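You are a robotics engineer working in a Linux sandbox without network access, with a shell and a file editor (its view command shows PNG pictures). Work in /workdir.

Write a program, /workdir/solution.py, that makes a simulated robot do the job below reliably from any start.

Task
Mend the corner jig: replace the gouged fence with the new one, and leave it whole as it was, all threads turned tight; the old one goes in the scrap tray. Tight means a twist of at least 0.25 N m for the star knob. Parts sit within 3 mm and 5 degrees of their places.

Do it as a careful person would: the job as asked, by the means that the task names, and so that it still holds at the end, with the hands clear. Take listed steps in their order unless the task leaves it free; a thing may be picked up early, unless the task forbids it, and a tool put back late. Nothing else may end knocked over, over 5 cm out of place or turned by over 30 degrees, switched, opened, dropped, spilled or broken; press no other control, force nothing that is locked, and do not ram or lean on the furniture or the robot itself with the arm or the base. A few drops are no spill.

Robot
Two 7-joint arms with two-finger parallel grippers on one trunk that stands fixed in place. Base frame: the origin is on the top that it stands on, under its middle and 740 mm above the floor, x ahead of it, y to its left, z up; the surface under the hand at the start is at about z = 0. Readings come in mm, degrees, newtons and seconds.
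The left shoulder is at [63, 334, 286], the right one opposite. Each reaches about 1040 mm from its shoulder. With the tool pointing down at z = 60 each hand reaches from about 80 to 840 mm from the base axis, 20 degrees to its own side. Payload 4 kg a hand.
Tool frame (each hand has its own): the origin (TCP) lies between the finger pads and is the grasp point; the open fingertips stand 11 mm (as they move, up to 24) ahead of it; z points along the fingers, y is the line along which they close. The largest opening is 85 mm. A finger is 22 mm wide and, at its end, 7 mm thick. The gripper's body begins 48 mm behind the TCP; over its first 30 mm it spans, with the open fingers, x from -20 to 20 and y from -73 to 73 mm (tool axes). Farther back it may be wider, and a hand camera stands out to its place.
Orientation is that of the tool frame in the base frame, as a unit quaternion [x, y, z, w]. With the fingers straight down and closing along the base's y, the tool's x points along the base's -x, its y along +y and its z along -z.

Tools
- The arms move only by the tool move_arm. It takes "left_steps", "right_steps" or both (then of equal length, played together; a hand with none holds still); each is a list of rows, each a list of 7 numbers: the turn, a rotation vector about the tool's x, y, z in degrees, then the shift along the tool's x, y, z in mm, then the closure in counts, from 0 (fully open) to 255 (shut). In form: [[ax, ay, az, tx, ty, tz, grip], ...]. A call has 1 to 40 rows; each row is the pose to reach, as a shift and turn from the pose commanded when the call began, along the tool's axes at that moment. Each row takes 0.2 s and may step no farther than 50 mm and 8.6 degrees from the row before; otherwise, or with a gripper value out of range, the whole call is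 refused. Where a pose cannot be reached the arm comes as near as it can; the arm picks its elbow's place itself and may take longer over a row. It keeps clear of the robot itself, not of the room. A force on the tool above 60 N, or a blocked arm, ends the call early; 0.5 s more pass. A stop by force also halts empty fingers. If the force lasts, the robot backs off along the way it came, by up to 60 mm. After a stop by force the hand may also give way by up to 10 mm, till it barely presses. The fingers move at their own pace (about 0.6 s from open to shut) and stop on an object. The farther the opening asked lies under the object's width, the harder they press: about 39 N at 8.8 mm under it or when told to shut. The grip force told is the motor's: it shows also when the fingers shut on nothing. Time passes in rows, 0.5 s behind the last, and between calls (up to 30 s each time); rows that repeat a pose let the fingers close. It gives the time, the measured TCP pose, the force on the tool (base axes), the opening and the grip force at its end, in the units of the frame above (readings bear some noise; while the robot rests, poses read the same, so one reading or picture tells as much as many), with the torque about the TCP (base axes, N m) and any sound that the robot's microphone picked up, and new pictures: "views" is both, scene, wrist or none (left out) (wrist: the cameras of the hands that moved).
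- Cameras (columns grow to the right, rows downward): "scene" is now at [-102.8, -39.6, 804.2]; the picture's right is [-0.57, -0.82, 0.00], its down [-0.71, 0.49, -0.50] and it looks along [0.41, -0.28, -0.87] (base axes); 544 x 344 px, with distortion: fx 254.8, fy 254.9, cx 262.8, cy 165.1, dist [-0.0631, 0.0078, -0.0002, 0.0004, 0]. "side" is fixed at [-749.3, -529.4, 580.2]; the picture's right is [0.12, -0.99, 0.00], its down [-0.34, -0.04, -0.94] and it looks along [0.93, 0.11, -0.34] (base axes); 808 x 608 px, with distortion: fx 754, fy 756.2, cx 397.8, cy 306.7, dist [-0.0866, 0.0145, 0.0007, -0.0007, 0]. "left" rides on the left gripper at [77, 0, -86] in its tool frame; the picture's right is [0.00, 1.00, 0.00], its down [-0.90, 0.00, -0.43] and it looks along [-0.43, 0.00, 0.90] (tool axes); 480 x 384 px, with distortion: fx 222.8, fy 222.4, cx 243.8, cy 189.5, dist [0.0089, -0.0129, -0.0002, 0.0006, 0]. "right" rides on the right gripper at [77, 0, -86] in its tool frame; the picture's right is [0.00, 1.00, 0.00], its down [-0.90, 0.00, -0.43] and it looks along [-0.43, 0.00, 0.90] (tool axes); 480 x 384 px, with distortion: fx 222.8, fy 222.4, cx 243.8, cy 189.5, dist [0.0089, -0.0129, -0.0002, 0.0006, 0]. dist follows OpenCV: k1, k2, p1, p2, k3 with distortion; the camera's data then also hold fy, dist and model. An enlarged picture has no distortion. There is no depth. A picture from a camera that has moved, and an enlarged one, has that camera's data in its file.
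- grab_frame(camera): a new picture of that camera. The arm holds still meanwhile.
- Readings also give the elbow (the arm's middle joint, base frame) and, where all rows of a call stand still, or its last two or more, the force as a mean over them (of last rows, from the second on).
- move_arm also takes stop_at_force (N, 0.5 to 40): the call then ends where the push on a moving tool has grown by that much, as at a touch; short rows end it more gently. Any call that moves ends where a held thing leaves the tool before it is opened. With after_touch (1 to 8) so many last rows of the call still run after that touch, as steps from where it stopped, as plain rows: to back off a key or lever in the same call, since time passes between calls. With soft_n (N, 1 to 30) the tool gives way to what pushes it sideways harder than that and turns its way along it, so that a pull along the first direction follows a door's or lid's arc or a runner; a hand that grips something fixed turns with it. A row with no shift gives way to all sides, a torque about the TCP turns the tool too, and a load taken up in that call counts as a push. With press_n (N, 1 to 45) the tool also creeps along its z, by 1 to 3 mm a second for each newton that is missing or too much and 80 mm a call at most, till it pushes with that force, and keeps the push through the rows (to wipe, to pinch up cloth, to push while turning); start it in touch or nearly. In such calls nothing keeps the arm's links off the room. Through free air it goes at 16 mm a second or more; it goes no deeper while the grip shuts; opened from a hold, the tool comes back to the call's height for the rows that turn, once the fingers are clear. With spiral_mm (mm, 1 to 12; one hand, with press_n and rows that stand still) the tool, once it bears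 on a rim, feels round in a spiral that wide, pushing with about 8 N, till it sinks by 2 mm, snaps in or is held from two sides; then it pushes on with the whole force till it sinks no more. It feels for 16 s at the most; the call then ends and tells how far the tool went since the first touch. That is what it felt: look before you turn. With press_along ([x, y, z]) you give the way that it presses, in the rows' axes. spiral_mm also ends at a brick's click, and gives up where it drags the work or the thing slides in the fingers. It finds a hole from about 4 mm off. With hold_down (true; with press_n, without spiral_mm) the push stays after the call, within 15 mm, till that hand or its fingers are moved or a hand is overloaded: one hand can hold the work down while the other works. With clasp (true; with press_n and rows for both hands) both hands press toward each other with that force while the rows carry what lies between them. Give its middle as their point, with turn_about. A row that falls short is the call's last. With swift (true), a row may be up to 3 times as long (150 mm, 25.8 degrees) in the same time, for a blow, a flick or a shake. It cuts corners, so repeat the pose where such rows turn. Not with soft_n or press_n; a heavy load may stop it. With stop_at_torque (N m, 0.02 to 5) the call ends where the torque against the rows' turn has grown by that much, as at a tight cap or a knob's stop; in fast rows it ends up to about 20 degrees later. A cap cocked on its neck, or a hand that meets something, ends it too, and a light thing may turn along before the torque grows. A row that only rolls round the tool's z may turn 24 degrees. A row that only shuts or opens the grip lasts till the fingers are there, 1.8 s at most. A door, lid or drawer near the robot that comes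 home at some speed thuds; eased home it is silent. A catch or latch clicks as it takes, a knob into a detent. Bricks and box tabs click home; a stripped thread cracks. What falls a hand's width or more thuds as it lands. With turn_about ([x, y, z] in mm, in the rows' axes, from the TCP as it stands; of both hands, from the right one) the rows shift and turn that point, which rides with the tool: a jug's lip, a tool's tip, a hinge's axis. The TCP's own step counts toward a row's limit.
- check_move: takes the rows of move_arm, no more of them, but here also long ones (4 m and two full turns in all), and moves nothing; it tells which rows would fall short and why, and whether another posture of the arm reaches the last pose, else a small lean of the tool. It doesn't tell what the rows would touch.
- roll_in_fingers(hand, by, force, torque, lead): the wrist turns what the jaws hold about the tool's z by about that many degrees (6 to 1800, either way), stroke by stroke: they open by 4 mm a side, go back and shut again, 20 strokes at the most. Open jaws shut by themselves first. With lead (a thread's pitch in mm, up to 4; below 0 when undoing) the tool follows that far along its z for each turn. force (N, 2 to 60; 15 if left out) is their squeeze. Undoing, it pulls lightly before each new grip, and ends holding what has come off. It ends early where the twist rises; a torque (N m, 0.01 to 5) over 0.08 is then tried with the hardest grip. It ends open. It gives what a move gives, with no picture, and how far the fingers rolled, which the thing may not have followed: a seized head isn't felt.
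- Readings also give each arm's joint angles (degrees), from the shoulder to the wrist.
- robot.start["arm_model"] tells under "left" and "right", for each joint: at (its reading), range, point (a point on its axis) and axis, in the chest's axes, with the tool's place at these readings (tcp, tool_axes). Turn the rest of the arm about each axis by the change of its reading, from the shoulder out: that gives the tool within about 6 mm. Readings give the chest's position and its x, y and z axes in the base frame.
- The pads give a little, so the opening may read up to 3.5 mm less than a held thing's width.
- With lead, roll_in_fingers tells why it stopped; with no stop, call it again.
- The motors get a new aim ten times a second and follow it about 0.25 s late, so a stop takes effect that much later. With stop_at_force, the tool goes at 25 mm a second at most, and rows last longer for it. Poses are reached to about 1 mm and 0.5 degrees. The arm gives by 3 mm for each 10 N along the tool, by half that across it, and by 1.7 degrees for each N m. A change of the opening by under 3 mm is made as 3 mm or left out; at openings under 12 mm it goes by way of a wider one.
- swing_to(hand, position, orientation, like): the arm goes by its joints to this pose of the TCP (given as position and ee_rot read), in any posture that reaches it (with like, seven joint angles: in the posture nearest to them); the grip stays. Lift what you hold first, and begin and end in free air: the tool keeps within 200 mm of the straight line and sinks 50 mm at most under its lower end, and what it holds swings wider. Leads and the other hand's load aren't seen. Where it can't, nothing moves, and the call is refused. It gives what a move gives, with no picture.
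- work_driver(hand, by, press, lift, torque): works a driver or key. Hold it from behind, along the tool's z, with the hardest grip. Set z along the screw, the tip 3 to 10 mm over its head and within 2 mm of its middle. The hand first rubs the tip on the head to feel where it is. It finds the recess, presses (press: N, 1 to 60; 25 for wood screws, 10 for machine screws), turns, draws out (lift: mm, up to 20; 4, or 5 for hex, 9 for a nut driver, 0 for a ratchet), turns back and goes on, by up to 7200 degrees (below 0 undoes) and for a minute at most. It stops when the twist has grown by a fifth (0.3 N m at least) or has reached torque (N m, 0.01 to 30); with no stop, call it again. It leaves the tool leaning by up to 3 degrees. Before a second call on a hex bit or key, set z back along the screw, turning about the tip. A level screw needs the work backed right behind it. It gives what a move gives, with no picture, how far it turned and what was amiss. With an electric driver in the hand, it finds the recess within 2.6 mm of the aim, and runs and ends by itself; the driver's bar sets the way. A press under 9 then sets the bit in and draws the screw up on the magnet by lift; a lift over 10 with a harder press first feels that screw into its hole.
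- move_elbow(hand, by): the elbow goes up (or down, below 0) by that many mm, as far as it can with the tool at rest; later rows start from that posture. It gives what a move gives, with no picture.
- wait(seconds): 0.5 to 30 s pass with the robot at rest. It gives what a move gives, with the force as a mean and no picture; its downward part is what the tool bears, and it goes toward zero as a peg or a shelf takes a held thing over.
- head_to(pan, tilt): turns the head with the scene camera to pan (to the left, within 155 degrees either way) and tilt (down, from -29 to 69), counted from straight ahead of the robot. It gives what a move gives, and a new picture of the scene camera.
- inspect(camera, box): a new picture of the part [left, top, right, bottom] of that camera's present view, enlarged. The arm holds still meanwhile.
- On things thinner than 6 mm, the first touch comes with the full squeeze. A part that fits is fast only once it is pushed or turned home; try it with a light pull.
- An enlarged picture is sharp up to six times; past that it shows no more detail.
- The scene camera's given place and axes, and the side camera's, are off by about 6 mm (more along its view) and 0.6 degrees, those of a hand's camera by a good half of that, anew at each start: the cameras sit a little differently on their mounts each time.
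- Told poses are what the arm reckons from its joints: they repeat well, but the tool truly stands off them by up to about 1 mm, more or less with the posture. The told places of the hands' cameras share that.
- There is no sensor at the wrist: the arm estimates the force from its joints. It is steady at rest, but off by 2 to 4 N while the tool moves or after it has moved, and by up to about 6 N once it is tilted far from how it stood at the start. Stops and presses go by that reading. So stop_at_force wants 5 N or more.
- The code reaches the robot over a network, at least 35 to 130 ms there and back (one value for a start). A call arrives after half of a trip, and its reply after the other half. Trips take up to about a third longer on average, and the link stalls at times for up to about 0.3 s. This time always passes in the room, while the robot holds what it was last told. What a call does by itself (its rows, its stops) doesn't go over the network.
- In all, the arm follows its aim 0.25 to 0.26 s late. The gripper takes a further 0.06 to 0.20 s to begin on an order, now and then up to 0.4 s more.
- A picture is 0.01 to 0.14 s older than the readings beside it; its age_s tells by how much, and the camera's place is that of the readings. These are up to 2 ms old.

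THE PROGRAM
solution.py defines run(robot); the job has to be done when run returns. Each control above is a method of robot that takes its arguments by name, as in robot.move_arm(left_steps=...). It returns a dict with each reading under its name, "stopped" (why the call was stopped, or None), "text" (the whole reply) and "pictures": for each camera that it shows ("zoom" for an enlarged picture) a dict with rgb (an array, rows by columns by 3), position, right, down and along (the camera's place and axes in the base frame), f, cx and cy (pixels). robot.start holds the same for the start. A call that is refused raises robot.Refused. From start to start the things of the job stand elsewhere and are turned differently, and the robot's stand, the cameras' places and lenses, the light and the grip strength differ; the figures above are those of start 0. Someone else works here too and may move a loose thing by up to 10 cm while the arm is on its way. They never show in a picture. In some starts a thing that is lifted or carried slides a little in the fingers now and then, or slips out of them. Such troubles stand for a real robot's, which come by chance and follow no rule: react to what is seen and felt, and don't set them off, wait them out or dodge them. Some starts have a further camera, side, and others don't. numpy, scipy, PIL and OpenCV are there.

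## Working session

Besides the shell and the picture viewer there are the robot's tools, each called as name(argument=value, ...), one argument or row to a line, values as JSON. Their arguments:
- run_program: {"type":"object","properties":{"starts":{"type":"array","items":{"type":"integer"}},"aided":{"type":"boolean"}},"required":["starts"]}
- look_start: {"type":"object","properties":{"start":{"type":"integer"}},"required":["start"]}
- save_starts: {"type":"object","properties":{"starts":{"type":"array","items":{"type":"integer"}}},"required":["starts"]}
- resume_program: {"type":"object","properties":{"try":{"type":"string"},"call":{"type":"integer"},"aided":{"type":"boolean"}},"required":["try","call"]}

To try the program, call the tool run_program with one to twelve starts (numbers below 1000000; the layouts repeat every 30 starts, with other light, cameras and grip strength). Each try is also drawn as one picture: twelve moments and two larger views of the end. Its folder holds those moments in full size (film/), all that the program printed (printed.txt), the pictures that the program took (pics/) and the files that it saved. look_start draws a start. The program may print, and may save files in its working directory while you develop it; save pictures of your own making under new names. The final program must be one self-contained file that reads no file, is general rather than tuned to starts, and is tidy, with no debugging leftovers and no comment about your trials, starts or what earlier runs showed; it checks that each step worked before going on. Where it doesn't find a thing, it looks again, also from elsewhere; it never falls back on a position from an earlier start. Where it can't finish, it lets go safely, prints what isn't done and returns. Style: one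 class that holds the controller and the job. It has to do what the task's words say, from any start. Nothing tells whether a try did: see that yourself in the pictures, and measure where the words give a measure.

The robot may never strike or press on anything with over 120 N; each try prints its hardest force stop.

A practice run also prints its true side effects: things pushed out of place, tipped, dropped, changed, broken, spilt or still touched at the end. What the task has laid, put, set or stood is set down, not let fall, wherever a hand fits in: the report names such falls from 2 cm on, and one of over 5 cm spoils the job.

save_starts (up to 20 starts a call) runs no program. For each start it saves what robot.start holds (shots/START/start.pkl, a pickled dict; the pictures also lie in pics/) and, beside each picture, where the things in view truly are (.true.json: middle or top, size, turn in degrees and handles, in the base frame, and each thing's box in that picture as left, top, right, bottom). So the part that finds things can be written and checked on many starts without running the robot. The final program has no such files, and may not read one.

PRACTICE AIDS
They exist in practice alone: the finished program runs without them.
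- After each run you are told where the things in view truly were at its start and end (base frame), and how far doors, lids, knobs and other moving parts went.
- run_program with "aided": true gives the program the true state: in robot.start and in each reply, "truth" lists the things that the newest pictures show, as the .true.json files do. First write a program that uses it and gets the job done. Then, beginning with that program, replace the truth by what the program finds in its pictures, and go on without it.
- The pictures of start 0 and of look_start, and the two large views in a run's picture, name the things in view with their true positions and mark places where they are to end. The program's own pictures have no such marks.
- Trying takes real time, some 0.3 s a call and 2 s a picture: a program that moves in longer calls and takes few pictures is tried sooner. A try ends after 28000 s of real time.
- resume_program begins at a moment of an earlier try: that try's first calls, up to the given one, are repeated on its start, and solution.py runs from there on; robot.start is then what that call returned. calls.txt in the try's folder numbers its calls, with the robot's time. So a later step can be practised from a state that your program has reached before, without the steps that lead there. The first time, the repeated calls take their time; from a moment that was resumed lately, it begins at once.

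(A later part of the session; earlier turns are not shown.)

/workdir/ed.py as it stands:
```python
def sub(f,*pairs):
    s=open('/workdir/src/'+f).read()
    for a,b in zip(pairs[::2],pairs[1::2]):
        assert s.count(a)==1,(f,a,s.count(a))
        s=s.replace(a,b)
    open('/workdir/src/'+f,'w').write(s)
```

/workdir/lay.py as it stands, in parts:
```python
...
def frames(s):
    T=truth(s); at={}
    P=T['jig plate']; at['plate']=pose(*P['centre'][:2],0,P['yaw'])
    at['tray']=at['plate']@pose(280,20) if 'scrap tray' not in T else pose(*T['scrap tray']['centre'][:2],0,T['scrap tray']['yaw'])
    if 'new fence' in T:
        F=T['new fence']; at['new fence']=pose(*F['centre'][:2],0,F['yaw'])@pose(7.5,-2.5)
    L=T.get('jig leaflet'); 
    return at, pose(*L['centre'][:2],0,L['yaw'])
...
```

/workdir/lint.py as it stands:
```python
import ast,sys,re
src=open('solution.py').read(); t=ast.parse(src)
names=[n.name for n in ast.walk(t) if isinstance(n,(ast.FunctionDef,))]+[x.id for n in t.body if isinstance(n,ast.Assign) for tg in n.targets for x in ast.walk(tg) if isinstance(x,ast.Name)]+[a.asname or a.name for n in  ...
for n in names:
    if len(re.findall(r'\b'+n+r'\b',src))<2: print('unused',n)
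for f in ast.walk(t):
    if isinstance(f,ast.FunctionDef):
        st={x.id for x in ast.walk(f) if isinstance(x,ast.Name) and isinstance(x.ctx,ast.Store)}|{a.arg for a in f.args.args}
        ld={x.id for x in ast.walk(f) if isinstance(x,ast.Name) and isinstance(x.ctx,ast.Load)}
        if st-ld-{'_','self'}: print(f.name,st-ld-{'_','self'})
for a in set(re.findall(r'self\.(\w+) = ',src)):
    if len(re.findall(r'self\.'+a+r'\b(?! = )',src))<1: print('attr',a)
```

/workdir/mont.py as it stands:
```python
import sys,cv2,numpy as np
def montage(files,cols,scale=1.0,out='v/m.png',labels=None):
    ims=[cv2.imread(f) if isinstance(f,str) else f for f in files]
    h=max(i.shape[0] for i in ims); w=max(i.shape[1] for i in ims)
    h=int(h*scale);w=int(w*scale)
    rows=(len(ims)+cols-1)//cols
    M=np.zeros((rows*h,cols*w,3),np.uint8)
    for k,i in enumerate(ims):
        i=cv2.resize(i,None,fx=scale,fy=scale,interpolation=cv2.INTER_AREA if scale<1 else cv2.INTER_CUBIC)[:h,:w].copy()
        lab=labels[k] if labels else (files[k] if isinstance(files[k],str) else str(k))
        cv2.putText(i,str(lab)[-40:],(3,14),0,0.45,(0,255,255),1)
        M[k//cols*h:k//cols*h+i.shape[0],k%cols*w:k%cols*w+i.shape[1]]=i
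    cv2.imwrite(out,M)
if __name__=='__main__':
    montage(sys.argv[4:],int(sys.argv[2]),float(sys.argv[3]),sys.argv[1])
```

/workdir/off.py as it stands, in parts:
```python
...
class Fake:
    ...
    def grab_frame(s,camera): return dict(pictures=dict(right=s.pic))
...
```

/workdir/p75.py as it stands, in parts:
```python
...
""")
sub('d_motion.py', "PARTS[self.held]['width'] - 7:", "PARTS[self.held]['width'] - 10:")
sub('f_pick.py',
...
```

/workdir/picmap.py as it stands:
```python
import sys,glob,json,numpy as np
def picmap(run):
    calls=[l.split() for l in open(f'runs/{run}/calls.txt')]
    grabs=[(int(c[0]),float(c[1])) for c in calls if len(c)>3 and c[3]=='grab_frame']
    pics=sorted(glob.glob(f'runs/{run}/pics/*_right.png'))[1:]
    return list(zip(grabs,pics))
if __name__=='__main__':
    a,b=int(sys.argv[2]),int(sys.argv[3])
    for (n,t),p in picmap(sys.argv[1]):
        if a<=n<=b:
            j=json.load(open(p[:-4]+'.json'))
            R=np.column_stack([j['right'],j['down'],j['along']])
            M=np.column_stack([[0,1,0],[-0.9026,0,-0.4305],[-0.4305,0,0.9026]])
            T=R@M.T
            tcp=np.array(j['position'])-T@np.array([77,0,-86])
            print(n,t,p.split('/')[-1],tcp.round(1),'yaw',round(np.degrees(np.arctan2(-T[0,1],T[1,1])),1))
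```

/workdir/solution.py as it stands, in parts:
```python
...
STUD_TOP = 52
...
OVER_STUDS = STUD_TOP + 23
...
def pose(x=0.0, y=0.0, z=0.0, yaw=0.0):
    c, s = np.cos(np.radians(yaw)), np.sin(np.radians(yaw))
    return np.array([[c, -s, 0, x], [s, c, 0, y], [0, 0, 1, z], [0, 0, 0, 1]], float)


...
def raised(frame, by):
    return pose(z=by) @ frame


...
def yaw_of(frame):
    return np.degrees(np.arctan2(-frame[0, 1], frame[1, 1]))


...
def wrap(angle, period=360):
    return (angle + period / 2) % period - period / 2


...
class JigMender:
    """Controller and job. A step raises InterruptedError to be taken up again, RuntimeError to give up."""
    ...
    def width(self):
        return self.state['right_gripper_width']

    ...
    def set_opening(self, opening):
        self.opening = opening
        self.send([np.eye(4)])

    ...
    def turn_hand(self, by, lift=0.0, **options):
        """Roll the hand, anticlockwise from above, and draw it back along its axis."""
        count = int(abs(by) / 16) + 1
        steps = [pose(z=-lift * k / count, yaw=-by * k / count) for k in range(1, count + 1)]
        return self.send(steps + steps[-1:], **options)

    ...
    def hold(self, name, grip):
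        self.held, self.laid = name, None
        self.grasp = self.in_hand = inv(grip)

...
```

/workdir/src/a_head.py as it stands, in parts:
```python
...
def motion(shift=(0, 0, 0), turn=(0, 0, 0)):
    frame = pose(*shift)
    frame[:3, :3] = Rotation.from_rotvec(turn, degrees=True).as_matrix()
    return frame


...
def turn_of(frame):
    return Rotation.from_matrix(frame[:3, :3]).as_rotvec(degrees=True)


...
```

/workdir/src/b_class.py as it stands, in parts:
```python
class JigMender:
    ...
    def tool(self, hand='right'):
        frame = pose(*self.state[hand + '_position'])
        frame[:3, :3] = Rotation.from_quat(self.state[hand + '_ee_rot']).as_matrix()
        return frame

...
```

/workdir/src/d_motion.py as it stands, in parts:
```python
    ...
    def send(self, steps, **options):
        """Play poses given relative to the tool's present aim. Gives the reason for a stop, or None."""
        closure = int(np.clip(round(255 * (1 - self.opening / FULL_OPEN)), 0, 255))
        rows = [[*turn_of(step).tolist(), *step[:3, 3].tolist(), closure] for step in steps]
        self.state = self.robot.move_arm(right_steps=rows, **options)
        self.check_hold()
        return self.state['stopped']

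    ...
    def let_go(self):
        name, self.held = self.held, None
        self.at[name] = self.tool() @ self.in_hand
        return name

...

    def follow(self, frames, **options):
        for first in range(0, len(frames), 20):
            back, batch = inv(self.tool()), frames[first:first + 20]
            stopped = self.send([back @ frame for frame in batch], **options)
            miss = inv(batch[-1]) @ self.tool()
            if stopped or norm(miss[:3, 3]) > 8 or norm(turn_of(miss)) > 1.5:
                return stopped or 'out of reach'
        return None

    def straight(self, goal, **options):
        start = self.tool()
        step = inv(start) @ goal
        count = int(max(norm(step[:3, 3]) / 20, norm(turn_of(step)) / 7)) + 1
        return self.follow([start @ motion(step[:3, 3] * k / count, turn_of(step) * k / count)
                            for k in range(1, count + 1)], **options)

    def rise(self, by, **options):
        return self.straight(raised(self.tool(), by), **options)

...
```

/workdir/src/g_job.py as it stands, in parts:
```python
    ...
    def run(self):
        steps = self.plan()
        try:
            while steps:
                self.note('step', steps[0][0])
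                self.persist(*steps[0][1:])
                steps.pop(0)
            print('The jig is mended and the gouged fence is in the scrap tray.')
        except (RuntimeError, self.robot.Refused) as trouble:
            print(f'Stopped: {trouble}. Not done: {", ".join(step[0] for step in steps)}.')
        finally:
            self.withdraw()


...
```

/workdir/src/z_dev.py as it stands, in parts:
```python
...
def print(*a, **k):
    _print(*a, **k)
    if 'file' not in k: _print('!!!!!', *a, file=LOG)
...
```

```bash
cd /workdir && cat ed.py && grep -n "self.follow\|def follow\|out of reach" src/*.py && python3 - <<'E'
from ed import sub
sub('d_motion.py',
'''    def follow(self, frames, **options):
        for first in range(0, len(frames), 20):
            back, batch = inv(self.tool()), frames[first:first + 20]
            stopped = self.send([back @ frame for frame in batch], **options)
            miss = inv(batch[-1]) @ self.tool()
            if stopped or norm(miss[:3, 3]) > 8 or norm(turn_of(miss)) > 1.5:
                return stopped or 'out of reach'
        return None

    def straight(self, goal, **options):
        start = self.tool()
        step = inv(start) @ goal
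        count = int(max(norm(step[:3, 3]) / 20, norm(turn_of(step)) / 7)) + 1
        return self.follow([start @ motion(step[:3, 3] * k / count, turn_of(step) * k / count)
                            for k in range(1, count + 1)], **options)
''',
'''    def straight(self, goal, **options):
        step = inv(self.tool()) @ goal
        count = int(max(norm(step[:3, 3]) / 20, norm(turn_of(step)) / 7)) + 1
        return self.send([motion(step[:3, 3] * k / count, turn_of(step) * k / count)
                          for k in range(1, count + 1)], **options)
''')
E
grep -n "def turn_hand" -A8 src/d_motion.py; grep -n "def travel" -A12 src/d_motion.py; grep -n "def unscrew" -A20 src/g_job.py; grep -n "def persist" -A12 src/g_job.py
```

```text
def sub(f,*pairs):
    s=open('/workdir/src/'+f).read()
    for a,b in zip(pairs[::2],pairs[1::2]):
        assert s.count(a)==1,(f,a,s.count(a))
        s=s.replace(a,b)
    open('/workdir/src/'+f,'w').write(s)
src/d_motion.py:24:    def follow(self, frames, **options):
src/d_motion.py:30:                return stopped or 'out of reach'
src/d_motion.py:37:        return self.follow([start @ motion(step[:3, 3] * k / count, turn_of(step) * k / count)
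src/d_motion.py:163:        stopped = self.follow(frames)
37:    def turn_hand(self, by, lift=0.0, **options):
38-        """Roll the hand, anticlockwise from above, and draw it back along its axis."""
39-        count = int(abs(by) / 16) + 1
40-        steps = [pose(z=-lift * k / count, yaw=-by * k / count) for k in range(1, count + 1)]
41-        return self.send(steps + steps[-1:], **options)
42-
43-    def settle(self, goal, points, tolerance):
44-        """Bring points that ride with the tool onto their goal. The arm ignores tiny moves and lands a
45-        little differently each time, so it comes in afresh until its readings are close enough."""
148:    def travel(self, goal):
149-        if abs(self.twist()) > 165:
150-            self.turn_hand(np.clip(self.twist(), -150, 150) - self.twist())
151-        corners = self.route(goal)
152-        frames = [frame for a, b in zip(corners, corners[1:]) for frame in self.arc(a, b, 30) + [b]]
153-        stopped = self.follow(frames)
154-        if stopped:
155-            self.rise(25, stop_at_force=14)
156-            raise InterruptedError(f'the hand did not arrive ({stopped})')
157-
158-    def stow_left_arm(self):
159-        """Draw the idle hand up and in; it tips outward on the way, so that its wrist stays within range."""
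160-        step = inv(self.tool('left')) @ motion((218, 179, 610), (-15.5, -15.5, 0)) @ hand_pose(0, 0, 0, 0)
18:    def unscrew(self, name):
19-        """Undo a knob stroke by stroke, and lift it off its stud."""
20-        grip = self.reach_for(name)
21-        bottom = self.tool()[2, 3]
22-        for turned in range(0, 2 * THREAD, STROKE):
23-            self.turn_back(0, bottom + min(turned, THREAD) / 360)
24-            self.close_on(name)
25-            self.turn_hand(STROKE)
26-            if self.comes_free(3.3):
27-                self.hold(name, grip)
28-                self.wound[name] = 0
29-                if not self.rise(OVER_STUDS - STUD_TOP, stop_at_force=8):
30-                    return
31-                self.let_go()
32-                self.wound[name] = STROKE
33-        raise RuntimeError(f'the {name} does not come off')
34-
35-    def remove_knob(self, name):
36-        if self.wound[name]:
37-            self.unscrew(name)
38-        self.put_aside(name)
196:    def persist(self, step, *names):
197-        """Do a step; where something got in its way, take it up again from how things are now."""
198-        for _ in range(12):
199-            try:
200-                if self.lost:
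201-                    self.find_again(self.lost)
202-                return step(*names)
203-            except InterruptedError as trouble:
204-                print(f'{trouble}; trying again')
205-        raise RuntimeError('too many tries went wrong')
206-
207-    def withdraw(self):
208-        """Set down whatever is still held, and take the hand up and out of the way."""
```

```bash
cd /workdir && python3 - <<'E'
from ed import sub
sub('d_motion.py',
'''        """Roll the hand, anticlockwise from above, and draw it back along its axis."""
        count = int(abs(by) / 16) + 1
        steps = [pose(z=-lift * k / count, yaw=-by * k / count) for k in range(1, count + 1)]
''',
'''        """Draw the hand back along its axis, then roll it, anticlockwise from above."""
        count = int(abs(by) / 16) + 1
        steps = [pose(z=-lift, yaw=-by * k / count) for k in range(0 if lift else 1, count + 1)]
''',
'''        stopped = self.follow(frames)
        if stopped:
            self.rise(25, stop_at_force=14)
            raise InterruptedError(f'the hand did not arrive ({stopped})')
''',
'''        for first in range(0, len(frames), 20):
            back, batch = inv(self.tool()), frames[first:first + 20]
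            stopped = self.send([back @ frame for frame in batch])
            miss = inv(batch[-1]) @ self.tool()
            if stopped or norm(miss[:3, 3]) > 8 or norm(turn_of(miss)) > 1.5:
                self.rise(25, stop_at_force=14)
                raise InterruptedError(f'the hand did not arrive ({stopped or "out of reach"})')
''')
sub('g_job.py',
'''                self.hold(name, grip)
                self.wound[name] = 0
                if not self.rise(OVER_STUDS - STUD_TOP, stop_at_force=8):
                    return
                self.let_go()
''',
'''                start = self.tool()
                self.hold(name, grip)
                self.wound[name] = 0
                self.rise(OVER_STUDS - STUD_TOP, stop_at_force=8)
                if self.tool()[2, 3] > start[2, 3] + 10:
                    return
                self.straight(raised(start, -3), stop_at_force=8)
                self.let_go()
''',
'''            except InterruptedError as trouble:
                print(f'{trouble}; trying again')
''',
'''            except (InterruptedError, self.robot.Refused) as trouble:
                print(f'{trouble}; trying again')
''',
'''        except (RuntimeError, self.robot.Refused) as trouble:
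            print(f'Stopped''',
'''        except RuntimeError as trouble:
            print(f'Stopped''')
E
./build.sh final; python3 lint.py; awk 'length>120' solution.py; diff old/final_c.py solution.py; cat build.sh
```

```text
1405 solution.py
unused __init__
579,587d578
<     def follow(self, frames, **options):
<         for first in range(0, len(frames), 20):
<             back, batch = inv(self.tool()), frames[first:first + 20]
<             stopped = self.send([back @ frame for frame in batch], **options)
<             miss = inv(batch[-1]) @ self.tool()
<             if stopped or norm(miss[:3, 3]) > 8 or norm(turn_of(miss)) > 1.5:
<                 return stopped or 'out of reach'
<         return None
< 
589,590c580
<         start = self.tool()
<         step = inv(start) @ goal
---
>         step = inv(self.tool()) @ goal
592,593c582,583
<         return self.follow([start @ motion(step[:3, 3] * k / count, turn_of(step) * k / count)
<                             for k in range(1, count + 1)], **options)
---
>         return self.send([motion(step[:3, 3] * k / count, turn_of(step) * k / count)
>                           for k in range(1, count + 1)], **options)
603c593
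<         """Roll the hand, anticlockwise from above, and draw it back along its axis."""
---
>         """Draw the hand back along its axis, then roll it, anticlockwise from above."""
605c595
<         steps = [pose(z=-lift * k / count, yaw=-by * k / count) for k in range(1, count + 1)]
---
>         steps = [pose(z=-lift, yaw=-by * k / count) for k in range(0 if lift else 1, count + 1)]
718,721c708,714
<         stopped = self.follow(frames)
<         if stopped:
<             self.rise(25, stop_at_force=14)
<             raise InterruptedError(f'the hand did not arrive ({stopped})')
---
>         for first in range(0, len(frames), 20):
>             back, batch = inv(self.tool()), frames[first:first + 20]
>             stopped = self.send([back @ frame for frame in batch])
>             miss = inv(batch[-1]) @ self.tool()
>             if stopped or norm(miss[:3, 3]) > 8 or norm(turn_of(miss)) > 1.5:
>                 self.rise(25, stop_at_force=14)
>                 raise InterruptedError(f'the hand did not arrive ({stopped or "out of reach"})')
1190a1184
>                 start = self.tool()
1193c1187,1188
<                 if not self.rise(OVER_STUDS - STUD_TOP, stop_at_force=8):
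---
>                 self.rise(OVER_STUDS - STUD_TOP, stop_at_force=8)
>                 if self.tool()[2, 3] > start[2, 3] + 10:
1194a1190
>                 self.straight(raised(start, -3), stop_at_force=8)
1365c1361
<             except InterruptedError as trouble:
---
>             except (InterruptedError, self.robot.Refused) as trouble:
1402c1398
<         except (RuntimeError, self.robot.Refused) as trouble:
---
>         except RuntimeError as trouble:
#!/bin/bash
cd /workdir
if [ "$1" = final ]; then cat src/[a-y]_*.py | grep -v 'self\.note(' > solution.py; else cat src/[a-z]_*.py > solution.py; fi
python3 -m py_compile solution.py && wc -l solution.py
```

```bash
cd /workdir && cp solution.py old/final_d.py && rm -rf old/src_043 && cp -r src old/src_043
```

```text
(no output)
```

run_program(
  starts=[136,137,138,139,140,141,142,143,144,145,146,147],
)

```text
start 136: the program ran to its end; ended at 953 s after 546 calls; force stops 0; side effects: none; picture: runs/043_start136/film.png
truly, at the start (base frame, mm): new fence middle [199.0, -142.0, 9.0], turned 152.0 degrees; clamp bar middle [356.0, -367.0, 40.0], turned -45.0 degrees; star knob middle [434.0, -379.0, 59.0], turned -45.0 degrees; star knob middle [278.0, -347.0, 59.0], turned -45.0 degrees; gouged fence middle [358.0, -381.0, 26.0], turned -45.0 degrees; scrap tray top [573.0, -572.0, 4.0], turned -45.0 degrees; jig leaflet middle [561.0, -141.0, 133.0], turned -43.0 degrees; scrap tray middle [573.0, -572.0, 18.0], turned -45.0 degrees; jig plate middle [361.0, -388.0, 26.0], turned -45.0 degrees
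truly, at the end (base frame, mm): new fence middle [358.0, -381.0, 26.0], turned -44.0 degrees; clamp bar middle [355.0, -366.0, 40.0], turned -44.0 degrees; star knob middle [434.0, -377.0, 59.0], turned 178.0 degrees; star knob middle [277.0, -348.0, 59.0], turned 64.0 degrees; gouged fence middle [573.0, -581.0, 13.0], turned -45.0 degrees; scrap tray top [573.0, -572.0, 4.0], turned -45.0 degrees; jig plate middle [361.0, -388.0, 26.0], turned -44.0 degrees; jig leaflet middle [561.0, -141.0, 133.0], turned -43.0 degrees; scrap tray middle [573.0, -572.0, 18.0], turned -45.0 degrees
the new fence had to be laid down for a better grip; trying again
The jig is mended and the gouged fence is in the scrap tray.

start 137: the program ran to its end; ended at 894 s after 511 calls; force stops 0; side effects: none; picture: runs/043_start137/film.png
truly, at the start (base frame, mm): new fence middle [207.0, -58.0, 9.0], turned 15.0 degrees; clamp bar middle [356.0, -367.0, 40.0], turned -45.0 degrees; star knob middle [434.0, -379.0, 59.0], turned -45.0 degrees; star knob middle [278.0, -347.0, 59.0], turned -45.0 degrees; gouged fence middle [358.0, -381.0, 26.0], turned -45.0 degrees; scrap tray top [573.0, -572.0, 4.0], turned -45.0 degrees; scrap tray middle [573.0, -572.0, 18.0], turned -45.0 degrees; jig plate middle [361.0, -388.0, 26.0], turned -45.0 degrees; jig leaflet middle [618.0, -227.0, 133.0], turned -36.0 degrees
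truly, at the end (base frame, mm): new fence middle [358.0, -381.0, 26.0], turned -45.0 degrees; clamp bar middle [356.0, -367.0, 40.0], turned -45.0 degrees; star knob middle [434.0, -379.0, 59.0], turned 59.0 degrees; star knob middle [278.0, -348.0, 59.0], turned 71.0 degrees; gouged fence middle [575.0, -582.0, 13.0], turned -45.0 degrees; scrap tray top [573.0, -572.0, 4.0], turned -45.0 degrees; jig plate middle [361.0, -388.0, 26.0], turned -45.0 degrees; jig leaflet middle [618.0, -227.0, 133.0], turned -36.0 degrees; scrap tray middle [573.0, -572.0, 18.0], turned -45.0 degrees
The jig is mended and the gouged fence is in the scrap tray.

start 138: the program ran to its end; ended at 865 s after 517 calls; force stops 0; side effects: none; picture: runs/043_start138/film.png
truly, at the start (base frame, mm): new fence middle [175.0, -45.0, 9.0], turned -147.0 degrees; clamp bar middle [356.0, -367.0, 40.0], turned -45.0 degrees; star knob middle [434.0, -379.0, 59.0], turned -45.0 degrees; star knob middle [278.0, -347.0, 59.0], turned -45.0 degrees; gouged fence middle [358.0, -381.0, 26.0], turned -45.0 degrees; scrap tray top [573.0, -572.0, 4.0], turned -45.0 degrees; jig leaflet middle [591.0, -165.0, 133.0], turned -46.0 degrees; jig plate middle [361.0, -388.0, 26.0], turned -45.0 degrees; scrap tray middle [573.0, -572.0, 18.0], turned -45.0 degrees
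truly, at the end (base frame, mm): new fence middle [358.0, -382.0, 26.0], turned -45.0 degrees; clamp bar middle [356.0, -368.0, 40.0], turned -45.0 degrees; star knob middle [434.0, -380.0, 59.0], turned 59.0 degrees; star knob middle [277.0, -349.0, 59.0], turned 67.0 degrees; gouged fence middle [571.0, -579.0, 13.0], turned -45.0 degrees; scrap tray top [573.0, -572.0, 4.0], turned -45.0 degrees; jig plate middle [361.0, -390.0, 26.0], turned -45.0 degrees; jig leaflet middle [591.0, -165.0, 133.0], turned -46.0 degrees; scrap tray middle [573.0, -572.0, 18.0], turned -45.0 degrees
the new fence had to be laid down for a better grip; trying again
The jig is mended and the gouged fence is in the scrap tray.

start 139: the program ran to its end; ended at 904 s after 520 calls; force stops 0; side effects: none; picture: runs/043_start139/film.png
truly, at the start (base frame, mm): new fence middle [172.0, -196.0, 9.0], turned 173.0 degrees; clamp bar middle [427.0, -437.0, 40.0], turned -45.0 degrees; star knob middle [505.0, -450.0, 59.0], turned -45.0 degrees; star knob middle [349.0, -418.0, 59.0], turned -45.0 degrees; gouged fence middle [429.0, -452.0, 26.0], turned -45.0 degrees; scrap tray top [644.0, -643.0, 4.0], turned -45.0 degrees; jig plate middle [432.0, -459.0, 26.0], turned -45.0 degrees; jig leaflet middle [585.0, -208.0, 133.0], turned -61.0 degrees; scrap tray middle [644.0, -643.0, 18.0], turned -45.0 degrees
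truly, at the end (base frame, mm): new fence middle [429.0, -453.0, 26.0], turned -45.0 degrees; clamp bar middle [427.0, -438.0, 40.0], turned -45.0 degrees; star knob middle [505.0, -450.0, 59.0], turned 111.0 degrees; star knob middle [349.0, -419.0, 59.0], turned 49.0 degrees; gouged fence middle [642.0, -650.0, 13.0], turned -45.0 degrees; scrap tray top [644.0, -643.0, 4.0], turned -45.0 degrees; jig plate middle [432.0, -460.0, 26.0], turned -45.0 degrees; jig leaflet middle [585.0, -208.0, 133.0], turned -61.0 degrees; scrap tray middle [644.0, -643.0, 18.0], turned -45.0 degrees
the new fence had to be laid down for a better grip; trying again
The jig is mended and the gouged fence is in the scrap tray.

start 140: the program ran to its end; ended at 980 s after 586 calls; force stops 0; side effects: none; picture: runs/043_start140/film.png
truly, at the start (base frame, mm): new fence middle [185.0, -132.0, 9.0], turned 64.0 degrees; clamp bar middle [356.0, -367.0, 40.0], turned -45.0 degrees; star knob middle [434.0, -379.0, 59.0], turned -45.0 degrees; star knob middle [278.0, -347.0, 59.0], turned -45.0 degrees; gouged fence middle [358.0, -381.0, 26.0], turned -45.0 degrees; scrap tray top [573.0, -572.0, 4.0], turned -45.0 degrees; jig leaflet middle [520.0, -114.0, 133.0], turned -44.0 degrees; scrap tray middle [573.0, -572.0, 18.0], turned -45.0 degrees; jig plate middle [361.0, -388.0, 26.0], turned -45.0 degrees
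truly, at the end (base frame, mm): new fence middle [358.0, -382.0, 26.0], turned -45.0 degrees; clamp bar middle [356.0, -367.0, 40.0], turned -45.0 degrees; star knob middle [434.0, -380.0, 59.0], turned 58.0 degrees; star knob middle [278.0, -348.0, 59.0], turned 68.0 degrees; gouged fence middle [568.0, -576.0, 13.0], turned -45.0 degrees; scrap tray top [573.0, -572.0, 4.0], turned -45.0 degrees; jig plate middle [361.0, -389.0, 26.0], turned -45.0 degrees; jig leaflet middle [520.0, -114.0, 133.0], turned -44.0 degrees; scrap tray middle [573.0, -572.0, 18.0], turned -45.0 degrees
the old fence slipped out of the fingers; trying again
the new fence had to be laid down for a better grip; trying again
the clamp bar slipped out of the fingers; trying again
The jig is mended and the gouged fence is in the scrap tray.

start 141: the program ran to its end; ended at 876 s after 536 calls; force stops 0; side effects: none; picture: runs/043_start141/film.png
truly, at the start (base frame, mm): new fence middle [150.0, -124.0, 9.0], turned -3.0 degrees; clamp bar middle [356.0, -367.0, 40.0], turned -45.0 degrees; star knob middle [434.0, -379.0, 59.0], turned -45.0 degrees; star knob middle [278.0, -347.0, 59.0], turned -45.0 degrees; gouged fence middle [358.0, -381.0, 26.0], turned -45.0 degrees; scrap tray top [573.0, -572.0, 4.0], turned -45.0 degrees; jig leaflet middle [556.0, -191.0, 133.0], turned -48.0 degrees; jig plate middle [361.0, -388.0, 26.0], turned -45.0 degrees; scrap tray middle [573.0, -572.0, 18.0], turned -45.0 degrees
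truly, at the end (base frame, mm): new fence middle [358.0, -382.0, 26.0], turned -45.0 degrees; clamp bar middle [357.0, -368.0, 40.0], turned -46.0 degrees; star knob middle [435.0, -381.0, 59.0], turned 176.0 degrees; star knob middle [279.0, -348.0, 59.0], turned 56.0 degrees; gouged fence middle [568.0, -576.0, 13.0], turned -45.0 degrees; scrap tray top [573.0, -572.0, 4.0], turned -45.0 degrees; jig plate middle [362.0, -389.0, 26.0], turned -45.0 degrees; jig leaflet middle [556.0, -191.0, 133.0], turned -48.0 degrees; scrap tray middle [573.0, -572.0, 18.0], turned -45.0 degrees
The jig is mended and the gouged fence is in the scrap tray.

start 142: the program ran to its end; ended at 832 s after 515 calls; force stops 0; side effects: none; picture: runs/043_start142/film.png
truly, at the start (base frame, mm): new fence middle [241.0, -137.0, 9.0], turned -57.0 degrees; clamp bar middle [427.0, -437.0, 40.0], turned -45.0 degrees; star knob middle [505.0, -450.0, 59.0], turned -45.0 degrees; star knob middle [349.0, -418.0, 59.0], turned -45.0 degrees; gouged fence middle [428.0, -452.0, 26.0], turned -45.0 degrees; scrap tray top [644.0, -643.0, 4.0], turned -45.0 degrees; jig plate middle [432.0, -459.0, 26.0], turned -45.0 degrees; jig leaflet middle [682.0, -348.0, 133.0], turned -52.0 degrees; scrap tray middle [644.0, -643.0, 18.0], turned -45.0 degrees
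truly, at the end (base frame, mm): new fence middle [428.0, -453.0, 26.0], turned -45.0 degrees; clamp bar middle [426.0, -439.0, 40.0], turned -45.0 degrees; star knob middle [505.0, -451.0, 59.0], turned 48.0 degrees; star knob middle [348.0, -420.0, 59.0], turned 44.0 degrees; gouged fence middle [641.0, -649.0, 13.0], turned -45.0 degrees; scrap tray top [644.0, -643.0, 4.0], turned -45.0 degrees; jig plate middle [432.0, -460.0, 26.0], turned -45.0 degrees; jig leaflet middle [682.0, -348.0, 133.0], turned -52.0 degrees; scrap tray middle [644.0, -643.0, 18.0], turned -45.0 degrees
The jig is mended and the gouged fence is in the scrap tray.

start 143: the program ran to its end; ended at 921 s after 544 calls; force stops 0; side effects: none; picture: runs/043_start143/film.png
truly, at the start (base frame, mm): new fence middle [126.0, -113.0, 9.0], turned -97.0 degrees; clamp bar middle [356.0, -367.0, 40.0], turned -45.0 degrees; star knob middle [434.0, -379.0, 59.0], turned -45.0 degrees; star knob middle [278.0, -347.0, 59.0], turned -45.0 degrees; gouged fence middle [358.0, -381.0, 26.0], turned -45.0 degrees; scrap tray top [573.0, -572.0, 4.0], turned -45.0 degrees; jig leaflet middle [553.0, -225.0, 133.0], turned -40.0 degrees; jig plate middle [361.0, -388.0, 26.0], turned -45.0 degrees; scrap tray middle [573.0, -572.0, 18.0], turned -45.0 degrees
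truly, at the end (base frame, mm): new fence middle [357.0, -381.0, 26.0], turned -45.0 degrees; clamp bar middle [355.0, -366.0, 40.0], turned -45.0 degrees; star knob middle [433.0, -378.0, 59.0], turned 55.0 degrees; star knob middle [277.0, -347.0, 59.0], turned 3.0 degrees; gouged fence middle [570.0, -577.0, 13.0], turned -45.0 degrees; scrap tray top [573.0, -572.0, 4.0], turned -45.0 degrees; jig plate middle [360.0, -388.0, 26.0], turned -45.0 degrees; jig leaflet middle [553.0, -225.0, 133.0], turned -40.0 degrees; scrap tray middle [573.0, -572.0, 18.0], turned -45.0 degrees
the new fence had to be laid down for a better grip; trying again
the near knob has been moved; trying again
The jig is mended and the gouged fence is in the scrap tray.

start 144: the program ran to its end; ended at 927 s after 536 calls; force stops 0; side effects: none; picture: runs/043_start144/film.png
truly, at the start (base frame, mm): new fence middle [172.0, -211.0, 9.0], turned -146.0 degrees; clamp bar middle [356.0, -367.0, 40.0], turned -45.0 degrees; star knob middle [434.0, -379.0, 59.0], turned -45.0 degrees; star knob middle [278.0, -347.0, 59.0], turned -45.0 degrees; gouged fence middle [358.0, -381.0, 26.0], turned -45.0 degrees; scrap tray top [573.0, -572.0, 4.0], turned -45.0 degrees; scrap tray middle [573.0, -572.0, 18.0], turned -45.0 degrees; jig plate middle [361.0, -388.0, 26.0], turned -45.0 degrees; jig leaflet middle [633.0, -282.0, 133.0], turned -52.0 degrees
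truly, at the end (base frame, mm): new fence middle [358.0, -383.0, 26.0], turned -45.0 degrees; clamp bar middle [356.0, -369.0, 40.0], turned -45.0 degrees; star knob middle [434.0, -380.0, 59.0], turned 56.0 degrees; star knob middle [278.0, -349.0, 59.0], turned 67.0 degrees; gouged fence middle [574.0, -580.0, 13.0], turned -45.0 degrees; scrap tray top [573.0, -572.0, 4.0], turned -45.0 degrees; jig plate middle [361.0, -390.0, 26.0], turned -45.0 degrees; jig leaflet middle [633.0, -282.0, 133.0], turned -52.0 degrees; scrap tray middle [573.0, -572.0, 18.0], turned -45.0 degrees
the new fence had to be laid down for a better grip; trying again
the new fence slipped out of the fingers; trying again
The jig is mended and the gouged fence is in the scrap tray.

start 145: the program ran to its end; ended at 913 s after 551 calls; force stops 0; side effects: none; picture: runs/043_start145/film.png
truly, at the start (base frame, mm): new fence middle [190.0, -134.0, 9.0], turned -123.0 degrees; clamp bar middle [356.0, -367.0, 40.0], turned -45.0 degrees; star knob middle [434.0, -379.0, 59.0], turned -45.0 degrees; star knob middle [278.0, -347.0, 59.0], turned -45.0 degrees; gouged fence middle [358.0, -381.0, 26.0], turned -45.0 degrees; scrap tray top [573.0, -572.0, 4.0], turned -45.0 degrees; jig leaflet middle [630.0, -240.0, 133.0], turned -49.0 degrees; scrap tray middle [573.0, -572.0, 18.0], turned -45.0 degrees; jig plate middle [361.0, -388.0, 26.0], turned -45.0 degrees
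truly, at the end (base frame, mm): new fence middle [357.0, -382.0, 26.0], turned -45.0 degrees; clamp bar middle [355.0, -368.0, 40.0], turned -45.0 degrees; star knob middle [434.0, -380.0, 59.0], turned 57.0 degrees; star knob middle [277.0, -348.0, 59.0], turned 50.0 degrees; gouged fence middle [568.0, -578.0, 13.0], turned -45.0 degrees; scrap tray top [573.0, -572.0, 4.0], turned -45.0 degrees; jig plate middle [361.0, -389.0, 26.0], turned -45.0 degrees; jig leaflet middle [630.0, -240.0, 133.0], turned -49.0 degrees; scrap tray middle [573.0, -572.0, 18.0], turned -45.0 degrees
the new fence had to be laid down for a better grip; trying again
The jig is mended and the gouged fence is in the scrap tray.

start 146: the program ran to its end; ended at 884 s after 500 calls; force stops 0; side effects: none; picture: runs/043_start146/film.png
truly, at the start (base frame, mm): new fence middle [246.0, -165.0, 9.0], turned -42.0 degrees; clamp bar middle [356.0, -367.0, 40.0], turned -45.0 degrees; star knob middle [434.0, -379.0, 59.0], turned -45.0 degrees; star knob middle [278.0, -347.0, 59.0], turned -45.0 degrees; gouged fence middle [358.0, -381.0, 26.0], turned -45.0 degrees; scrap tray top [573.0, -572.0, 4.0], turned -45.0 degrees; jig leaflet middle [533.0, -124.0, 133.0], turned -43.0 degrees; jig plate middle [361.0, -388.0, 26.0], turned -45.0 degrees; scrap tray middle [573.0, -572.0, 18.0], turned -45.0 degrees
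truly, at the end (base frame, mm): new fence middle [358.0, -382.0, 26.0], turned -45.0 degrees; clamp bar middle [356.0, -367.0, 40.0], turned -45.0 degrees; star knob middle [434.0, -379.0, 59.0], turned 54.0 degrees; star knob middle [277.0, -348.0, 59.0], turned 59.0 degrees; gouged fence middle [564.0, -572.0, 13.0], turned -45.0 degrees; scrap tray top [573.0, -572.0, 4.0], turned -45.0 degrees; jig plate middle [361.0, -389.0, 26.0], turned -45.0 degrees; jig leaflet middle [533.0, -124.0, 133.0], turned -43.0 degrees; scrap tray middle [573.0, -572.0, 18.0], turned -45.0 degrees
The jig is mended and the gouged fence is in the scrap tray.

start 147: the program ran to its end; ended at 873 s after 510 calls; force stops 0; side effects: none; picture: runs/043_start147/film.png
truly, at the start (base frame, mm): new fence middle [243.0, -66.0, 9.0], turned 42.0 degrees; clamp bar middle [356.0, -367.0, 40.0], turned -45.0 degrees; star knob middle [434.0, -379.0, 59.0], turned -45.0 degrees; star knob middle [278.0, -347.0, 59.0], turned -45.0 degrees; gouged fence middle [358.0, -381.0, 26.0], turned -45.0 degrees; scrap tray top [573.0, -572.0, 4.0], turned -45.0 degrees; scrap tray middle [573.0, -572.0, 18.0], turned -45.0 degrees; jig plate middle [361.0, -388.0, 26.0], turned -45.0 degrees; jig leaflet middle [646.0, -268.0, 133.0], turned -49.0 degrees
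truly, at the end (base frame, mm): new fence middle [358.0, -383.0, 26.0], turned -45.0 degrees; clamp bar middle [356.0, -369.0, 40.0], turned -45.0 degrees; star knob middle [434.0, -381.0, 59.0], turned 54.0 degrees; star knob middle [278.0, -349.0, 59.0], turned 65.0 degrees; gouged fence middle [572.0, -579.0, 13.0], turned -45.0 degrees; scrap tray top [573.0, -572.0, 4.0], turned -45.0 degrees; jig plate middle [362.0, -390.0, 26.0], turned -45.0 degrees; jig leaflet middle [646.0, -268.0, 133.0], turned -49.0 degrees; scrap tray middle [573.0, -572.0, 18.0], turned -45.0 degrees
The jig is mended and the gouged fence is in the scrap tray.
```

```bash
cd /workdir; python3 picmap.py 039_start126 300 530 | tail -14; python3 picmap.py 043_start143 330 470; python3 picmap.py 043_start137 400 530;  python3 picmap.py 043_start145 400 560 | tail -8
```

```text
323 502.6 367_right.png [ 371.8 -217.3   86. ] yaw 130.2
326 505.1 370_right.png [ 371.7 -217.9   57.1] yaw 129.6
332 514.6 376_right.png [ 373.  -319.3  101.9] yaw 135.3
336 519.4 380_right.png [ 372.8 -320.2   83.3] yaw 135.2
340 523.7 384_right.png [ 372.7 -319.6   83.1] yaw 135.1
345 534.7 390_right.png [ 372.6 -319.3   94.2] yaw 135.2
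347 537.0 392_right.png [ 334.1 -405.5  126.3] yaw 135.1
350 540.8 395_right.png [ 333.7 -553.5   97.6] yaw 135.2
353 543.5 398_right.png [ 387.7 -608.5   67.7] yaw 135.2
431 694.0 481_right.png [ 335.3 -405.3  125.1] yaw 135.2
434 698.2 484_right.png [ 373.6 -592.9   97.5] yaw 134.9
437 700.8 487_right.png [ 427.1 -647.    67.6] yaw 134.9
520 861.0 574_right.png [ 360.1 -356.8  190.1] yaw 155.1
522 864.4 576_right.png [ 376.6 -367.7  190.3] yaw 65.6
334 527.5 379_right.png [ 371.3 -318.2  101.5] yaw 135.3
338 532.2 383_right.png [ 372.3 -317.8   83.3] yaw 135.3
342 539.1 387_right.png [ 372.  -317.8   94.1] yaw 135.3
344 541.6 389_right.png [ 333.3 -405.1  124.9] yaw 135.3
347 545.4 392_right.png [ 334.4 -552.5   97.2] yaw 135.3
350 548.1 395_right.png [ 389.1 -606.    67.8] yaw 135.3
354 553.0 400_right.png [ 388.9 -598.6  190.3] yaw 89.9
356 556.9 402_right.png [ 381.  -608.3  190.2] yaw -170.1
358 564.5 404_right.png [ 333.7 -546.8   84.1] yaw 141.7
360 568.0 406_right.png [ 336.1 -558.2   83.8] yaw -128.5
363 574.7 409_right.png [ 344.2 -546.6   83.4] yaw 51.4
365 580.0 411_right.png [ 333.5 -404.1  126.1] yaw 135.4
368 583.0 415_right.png [ 290.  -491.8   96.7] yaw 130.1
371 585.7 418_right.png [ 339.9 -551.7   67.9] yaw 134.9
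454 749.5 505_right.png [ 333.4 -403.5  124.9] yaw 135.4
457 753.5 508_right.png [ 374.2 -590.9   97.7] yaw 134.6
460 756.2 511_right.png [ 428.2 -644.7   68.3] yaw 135.1
418 715.6 470_right.png [ 335.  -403.9  125.1] yaw 135.3
421 719.8 473_right.png [ 373.9 -592.3   96.5] yaw 134.9
424 722.6 476_right.png [ 428.3 -646.7   67.5] yaw 134.8
507 886.7 563_right.png [ 360.5 -355.3  190.6] yaw 155.5
509 890.3 565_right.png [ 378.3 -367.4  190. ] yaw 65.0
457 732.8 508_right.png [ 335.8 -405.6  124.9] yaw 135.3
460 736.7 511_right.png [ 374.  -593.6   97.8] yaw 135.4
463 739.4 514_right.png [ 428.6 -648.4   67. ] yaw 135.5
547 906.0 602_right.png [ 359.5 -356.9  190. ] yaw 155.9
549 909.5 604_right.png [ 378.7 -368.1  189.8] yaw 65.6
```

```bash
cd /workdir && python3 mont.py v/m1.png 3 1.2 runs/043_start143/pics/{392,395,400,404,415,418}_right.png && cp old/final_d.py solution.py && cat >> solution.py <<'E'


def run(robot):
    m = JigMender.__new__(JigMender); m.robot = robot; m.state = robot.start; m.opening = 50; m.held = None
    def show(tag):
        t = robot.grab_frame(camera='right').get('truth') or []
        knobs = [(k['yaw'], k['centre']) for k in t if 'knob' in k['name'] and k['centre'][2] > 50]
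        plate = [k['yaw'] for k in t if 'plate' in k['name'] and 'yaw' in k]
        print(tag, round(yaw_of(m.tool()), 1), 'Tz', m.state['right_torque'][2], 'w', m.width(), knobs, plate)
    print(m.state['right_position'], m.width())
    m.set_opening(50); show('open')
    m.send([pose(yaw=-5)] * 2); m.send([pose(yaw=-5)] * 2)
    for _ in range(4):
        m.send([pose(yaw=2.5)] * 3); show('free')
    m.set_opening(0); show('shut')
    for _ in range(9):
        m.send([pose(yaw=2.5)] * 3); show('turn')
        if abs(m.state['right_torque'][2]) > 0.95: break
E
```

```text
(no output)
```

View /workdir/v/m1.png

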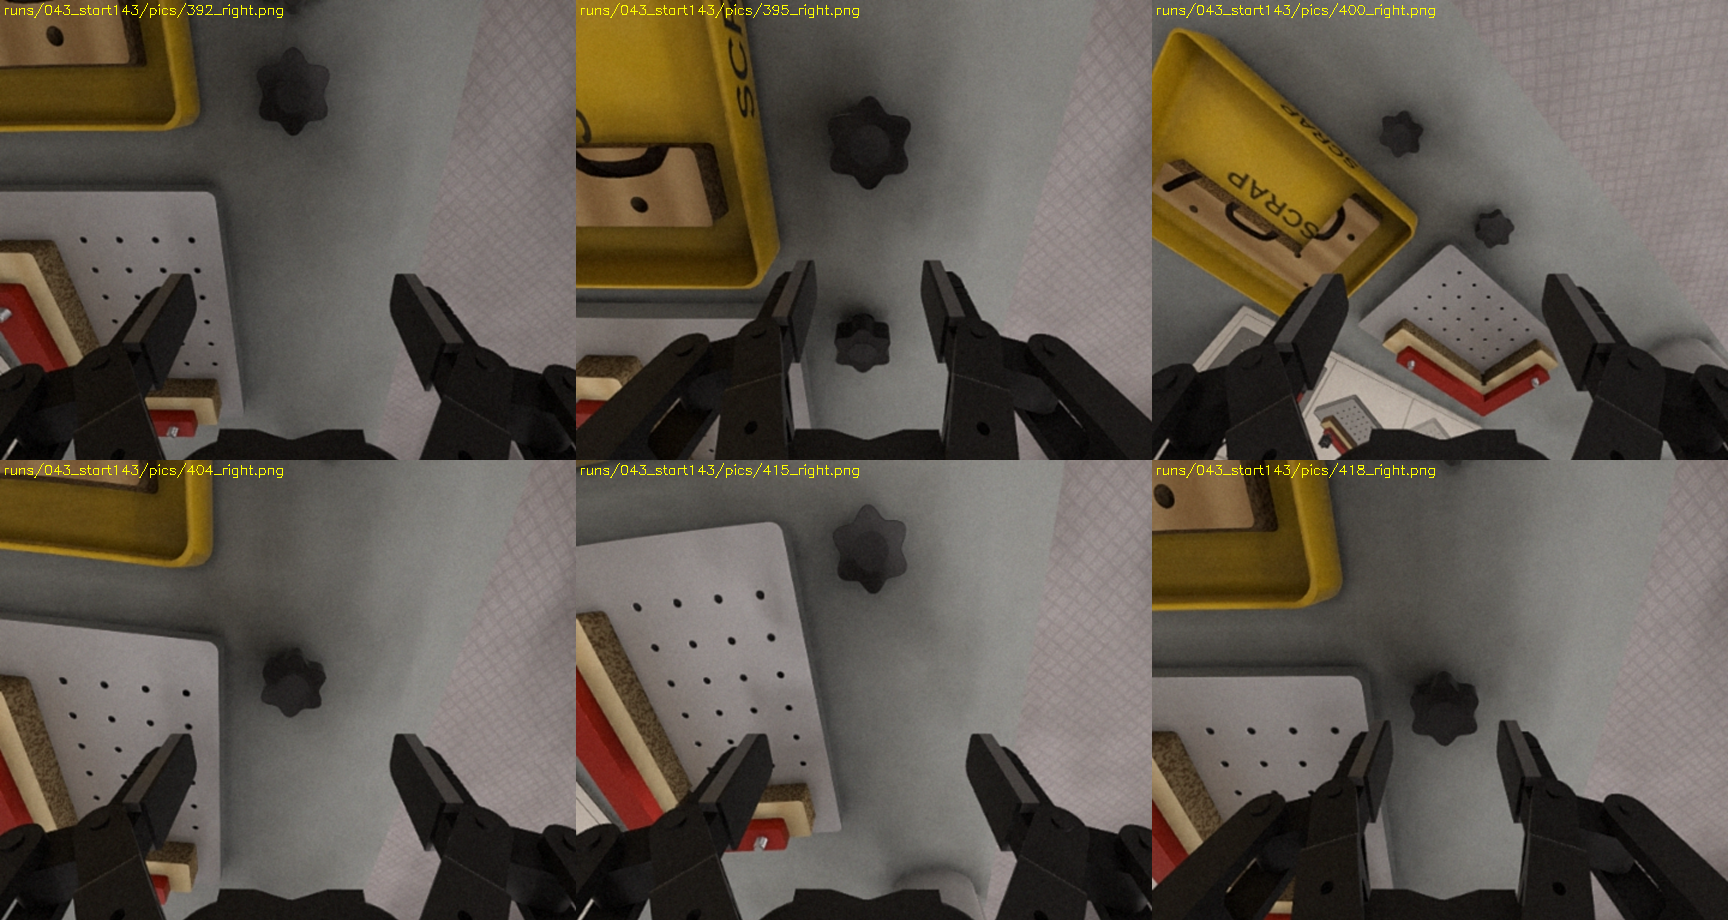

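resume_program(
  try="runs/039_start126",
  call=428,
  aided=true,
)

```text
start 126: the program ran to its end; ended at 709 s after 32 calls; force stops 0; side effects: fj knob1 is still touched; picture: runs/044_start126/film.png
truly, at the start (base frame, mm): new fence middle [166.0, -113.0, 9.0], turned -154.0 degrees; clamp bar middle [356.0, -367.0, 40.0], turned -45.0 degrees; star knob middle [434.0, -379.0, 59.0], turned -45.0 degrees; star knob middle [278.0, -347.0, 59.0], turned -45.0 degrees; gouged fence middle [358.0, -381.0, 26.0], turned -45.0 degrees; scrap tray top [573.0, -572.0, 4.0], turned -45.0 degrees; jig leaflet middle [583.0, -192.0, 133.0], turned -51.0 degrees; scrap tray middle [573.0, -572.0, 18.0], turned -45.0 degrees; jig plate middle [361.0, -388.0, 26.0], turned -45.0 degrees
truly, at the end (base frame, mm): new fence middle [357.0, -381.0, 26.0], turned -45.0 degrees; clamp bar middle [355.0, -366.0, 40.0], turned -45.0 degrees; star knob middle [428.0, -647.0, 14.0], turned 15.0 degrees; star knob middle [277.0, -347.0, 59.0], turned 54.0 degrees; gouged fence middle [570.0, -578.0, 13.0], turned -45.0 degrees; scrap tray top [573.0, -572.0, 4.0], turned -45.0 degrees; jig plate middle [361.0, -388.0, 26.0], turned -45.0 degrees; jig leaflet middle [583.0, -192.0, 133.0], turned -51.0 degrees; scrap tray middle [573.0, -572.0, 18.0], turned -45.0 degrees
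[277.1, -348.2, 82.2] 49.7
open -106.7 Tz 0.21 w 49.7 [(72.0, [277.0, -348.0, 59.0])] [-45.0]
free -99.0 Tz 0.1 w 49.7 [(72.0, [277.0, -348.0, 59.0])] [-45.0]
free -101.4 Tz 0.01 w 49.7 [(72.0, [277.0, -348.0, 59.0])] [-45.0]
free -104.0 Tz -0.07 w 49.7 [(72.0, [277.0, -348.0, 59.0])] [-45.0]
free -106.8 Tz -0.03 w 49.7 [(72.0, [277.0, -348.0, 59.0])] [-45.0]
shut -106.8 Tz -0.03 w 34.8 [(72.0, [277.0, -348.0, 59.0])] [-45.0]
turn -108.6 Tz 0.39 w 34.8 [(71.0, [277.0, -348.0, 59.0])] [-45.0]
turn -110.9 Tz 0.32 w 34.3 [(69.0, [277.0, -348.0, 59.0])] [-45.0]
turn -113.7 Tz 0.59 w 34.8 [(67.0, [277.0, -348.0, 59.0])] [-45.0]
turn -116.0 Tz 0.65 w 34.8 [(64.0, [277.0, -348.0, 59.0])] [-45.0]
turn -118.4 Tz 0.77 w 34.8 [(62.0, [277.0, -348.0, 59.0])] [-45.0]
turn -120.7 Tz 0.79 w 34.8 [(60.0, [277.0, -348.0, 59.0])] [-45.0]
turn -123.1 Tz 0.86 w 34.8 [(58.0, [277.0, -347.0, 59.0])] [-45.0]
turn -125.4 Tz 0.74 w 35.1 [(56.0, [277.0, -347.0, 59.0])] [-45.0]
turn -128.0 Tz 0.53 w 35.1 [(54.0, [277.0, -347.0, 59.0])] [-45.0]
```

```bash
cd /workdir && cp old/final_d.py solution.py && cat >> solution.py <<'E'


def run(robot):
    m = JigMender.__new__(JigMender); m.robot = robot; m.state = robot.start; m.opening = 50; m.held = None
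    base = yaw_of(m.tool())
    ang = lambda: round(-wrap(yaw_of(m.tool()) - base), 1)
    m.set_opening(0)
    for rep in range(2):
        m.turn_hand(ang() + 45)
        out = []
        while ang() < 22:
            m.send([pose(yaw=1.5)] * 2)
            out.append((ang(), m.state['right_torque'][2]))
        print('curve', ' '.join(f'{a}:{t}' for a, t in out))
    for level in (0.4, 0.3):
        out = []
        for rep in range(8):
            m.turn_hand(ang() + 50 + 5 * rep)
            m.set_opening(50); m.set_opening(0)
            s = m.turn_hand(-120, stop_at_torque=level)
            out.append((ang(), m.state['right_torque'][2], bool(s)))
        print('fast', level, out)
E
```

```text
(no output)
```

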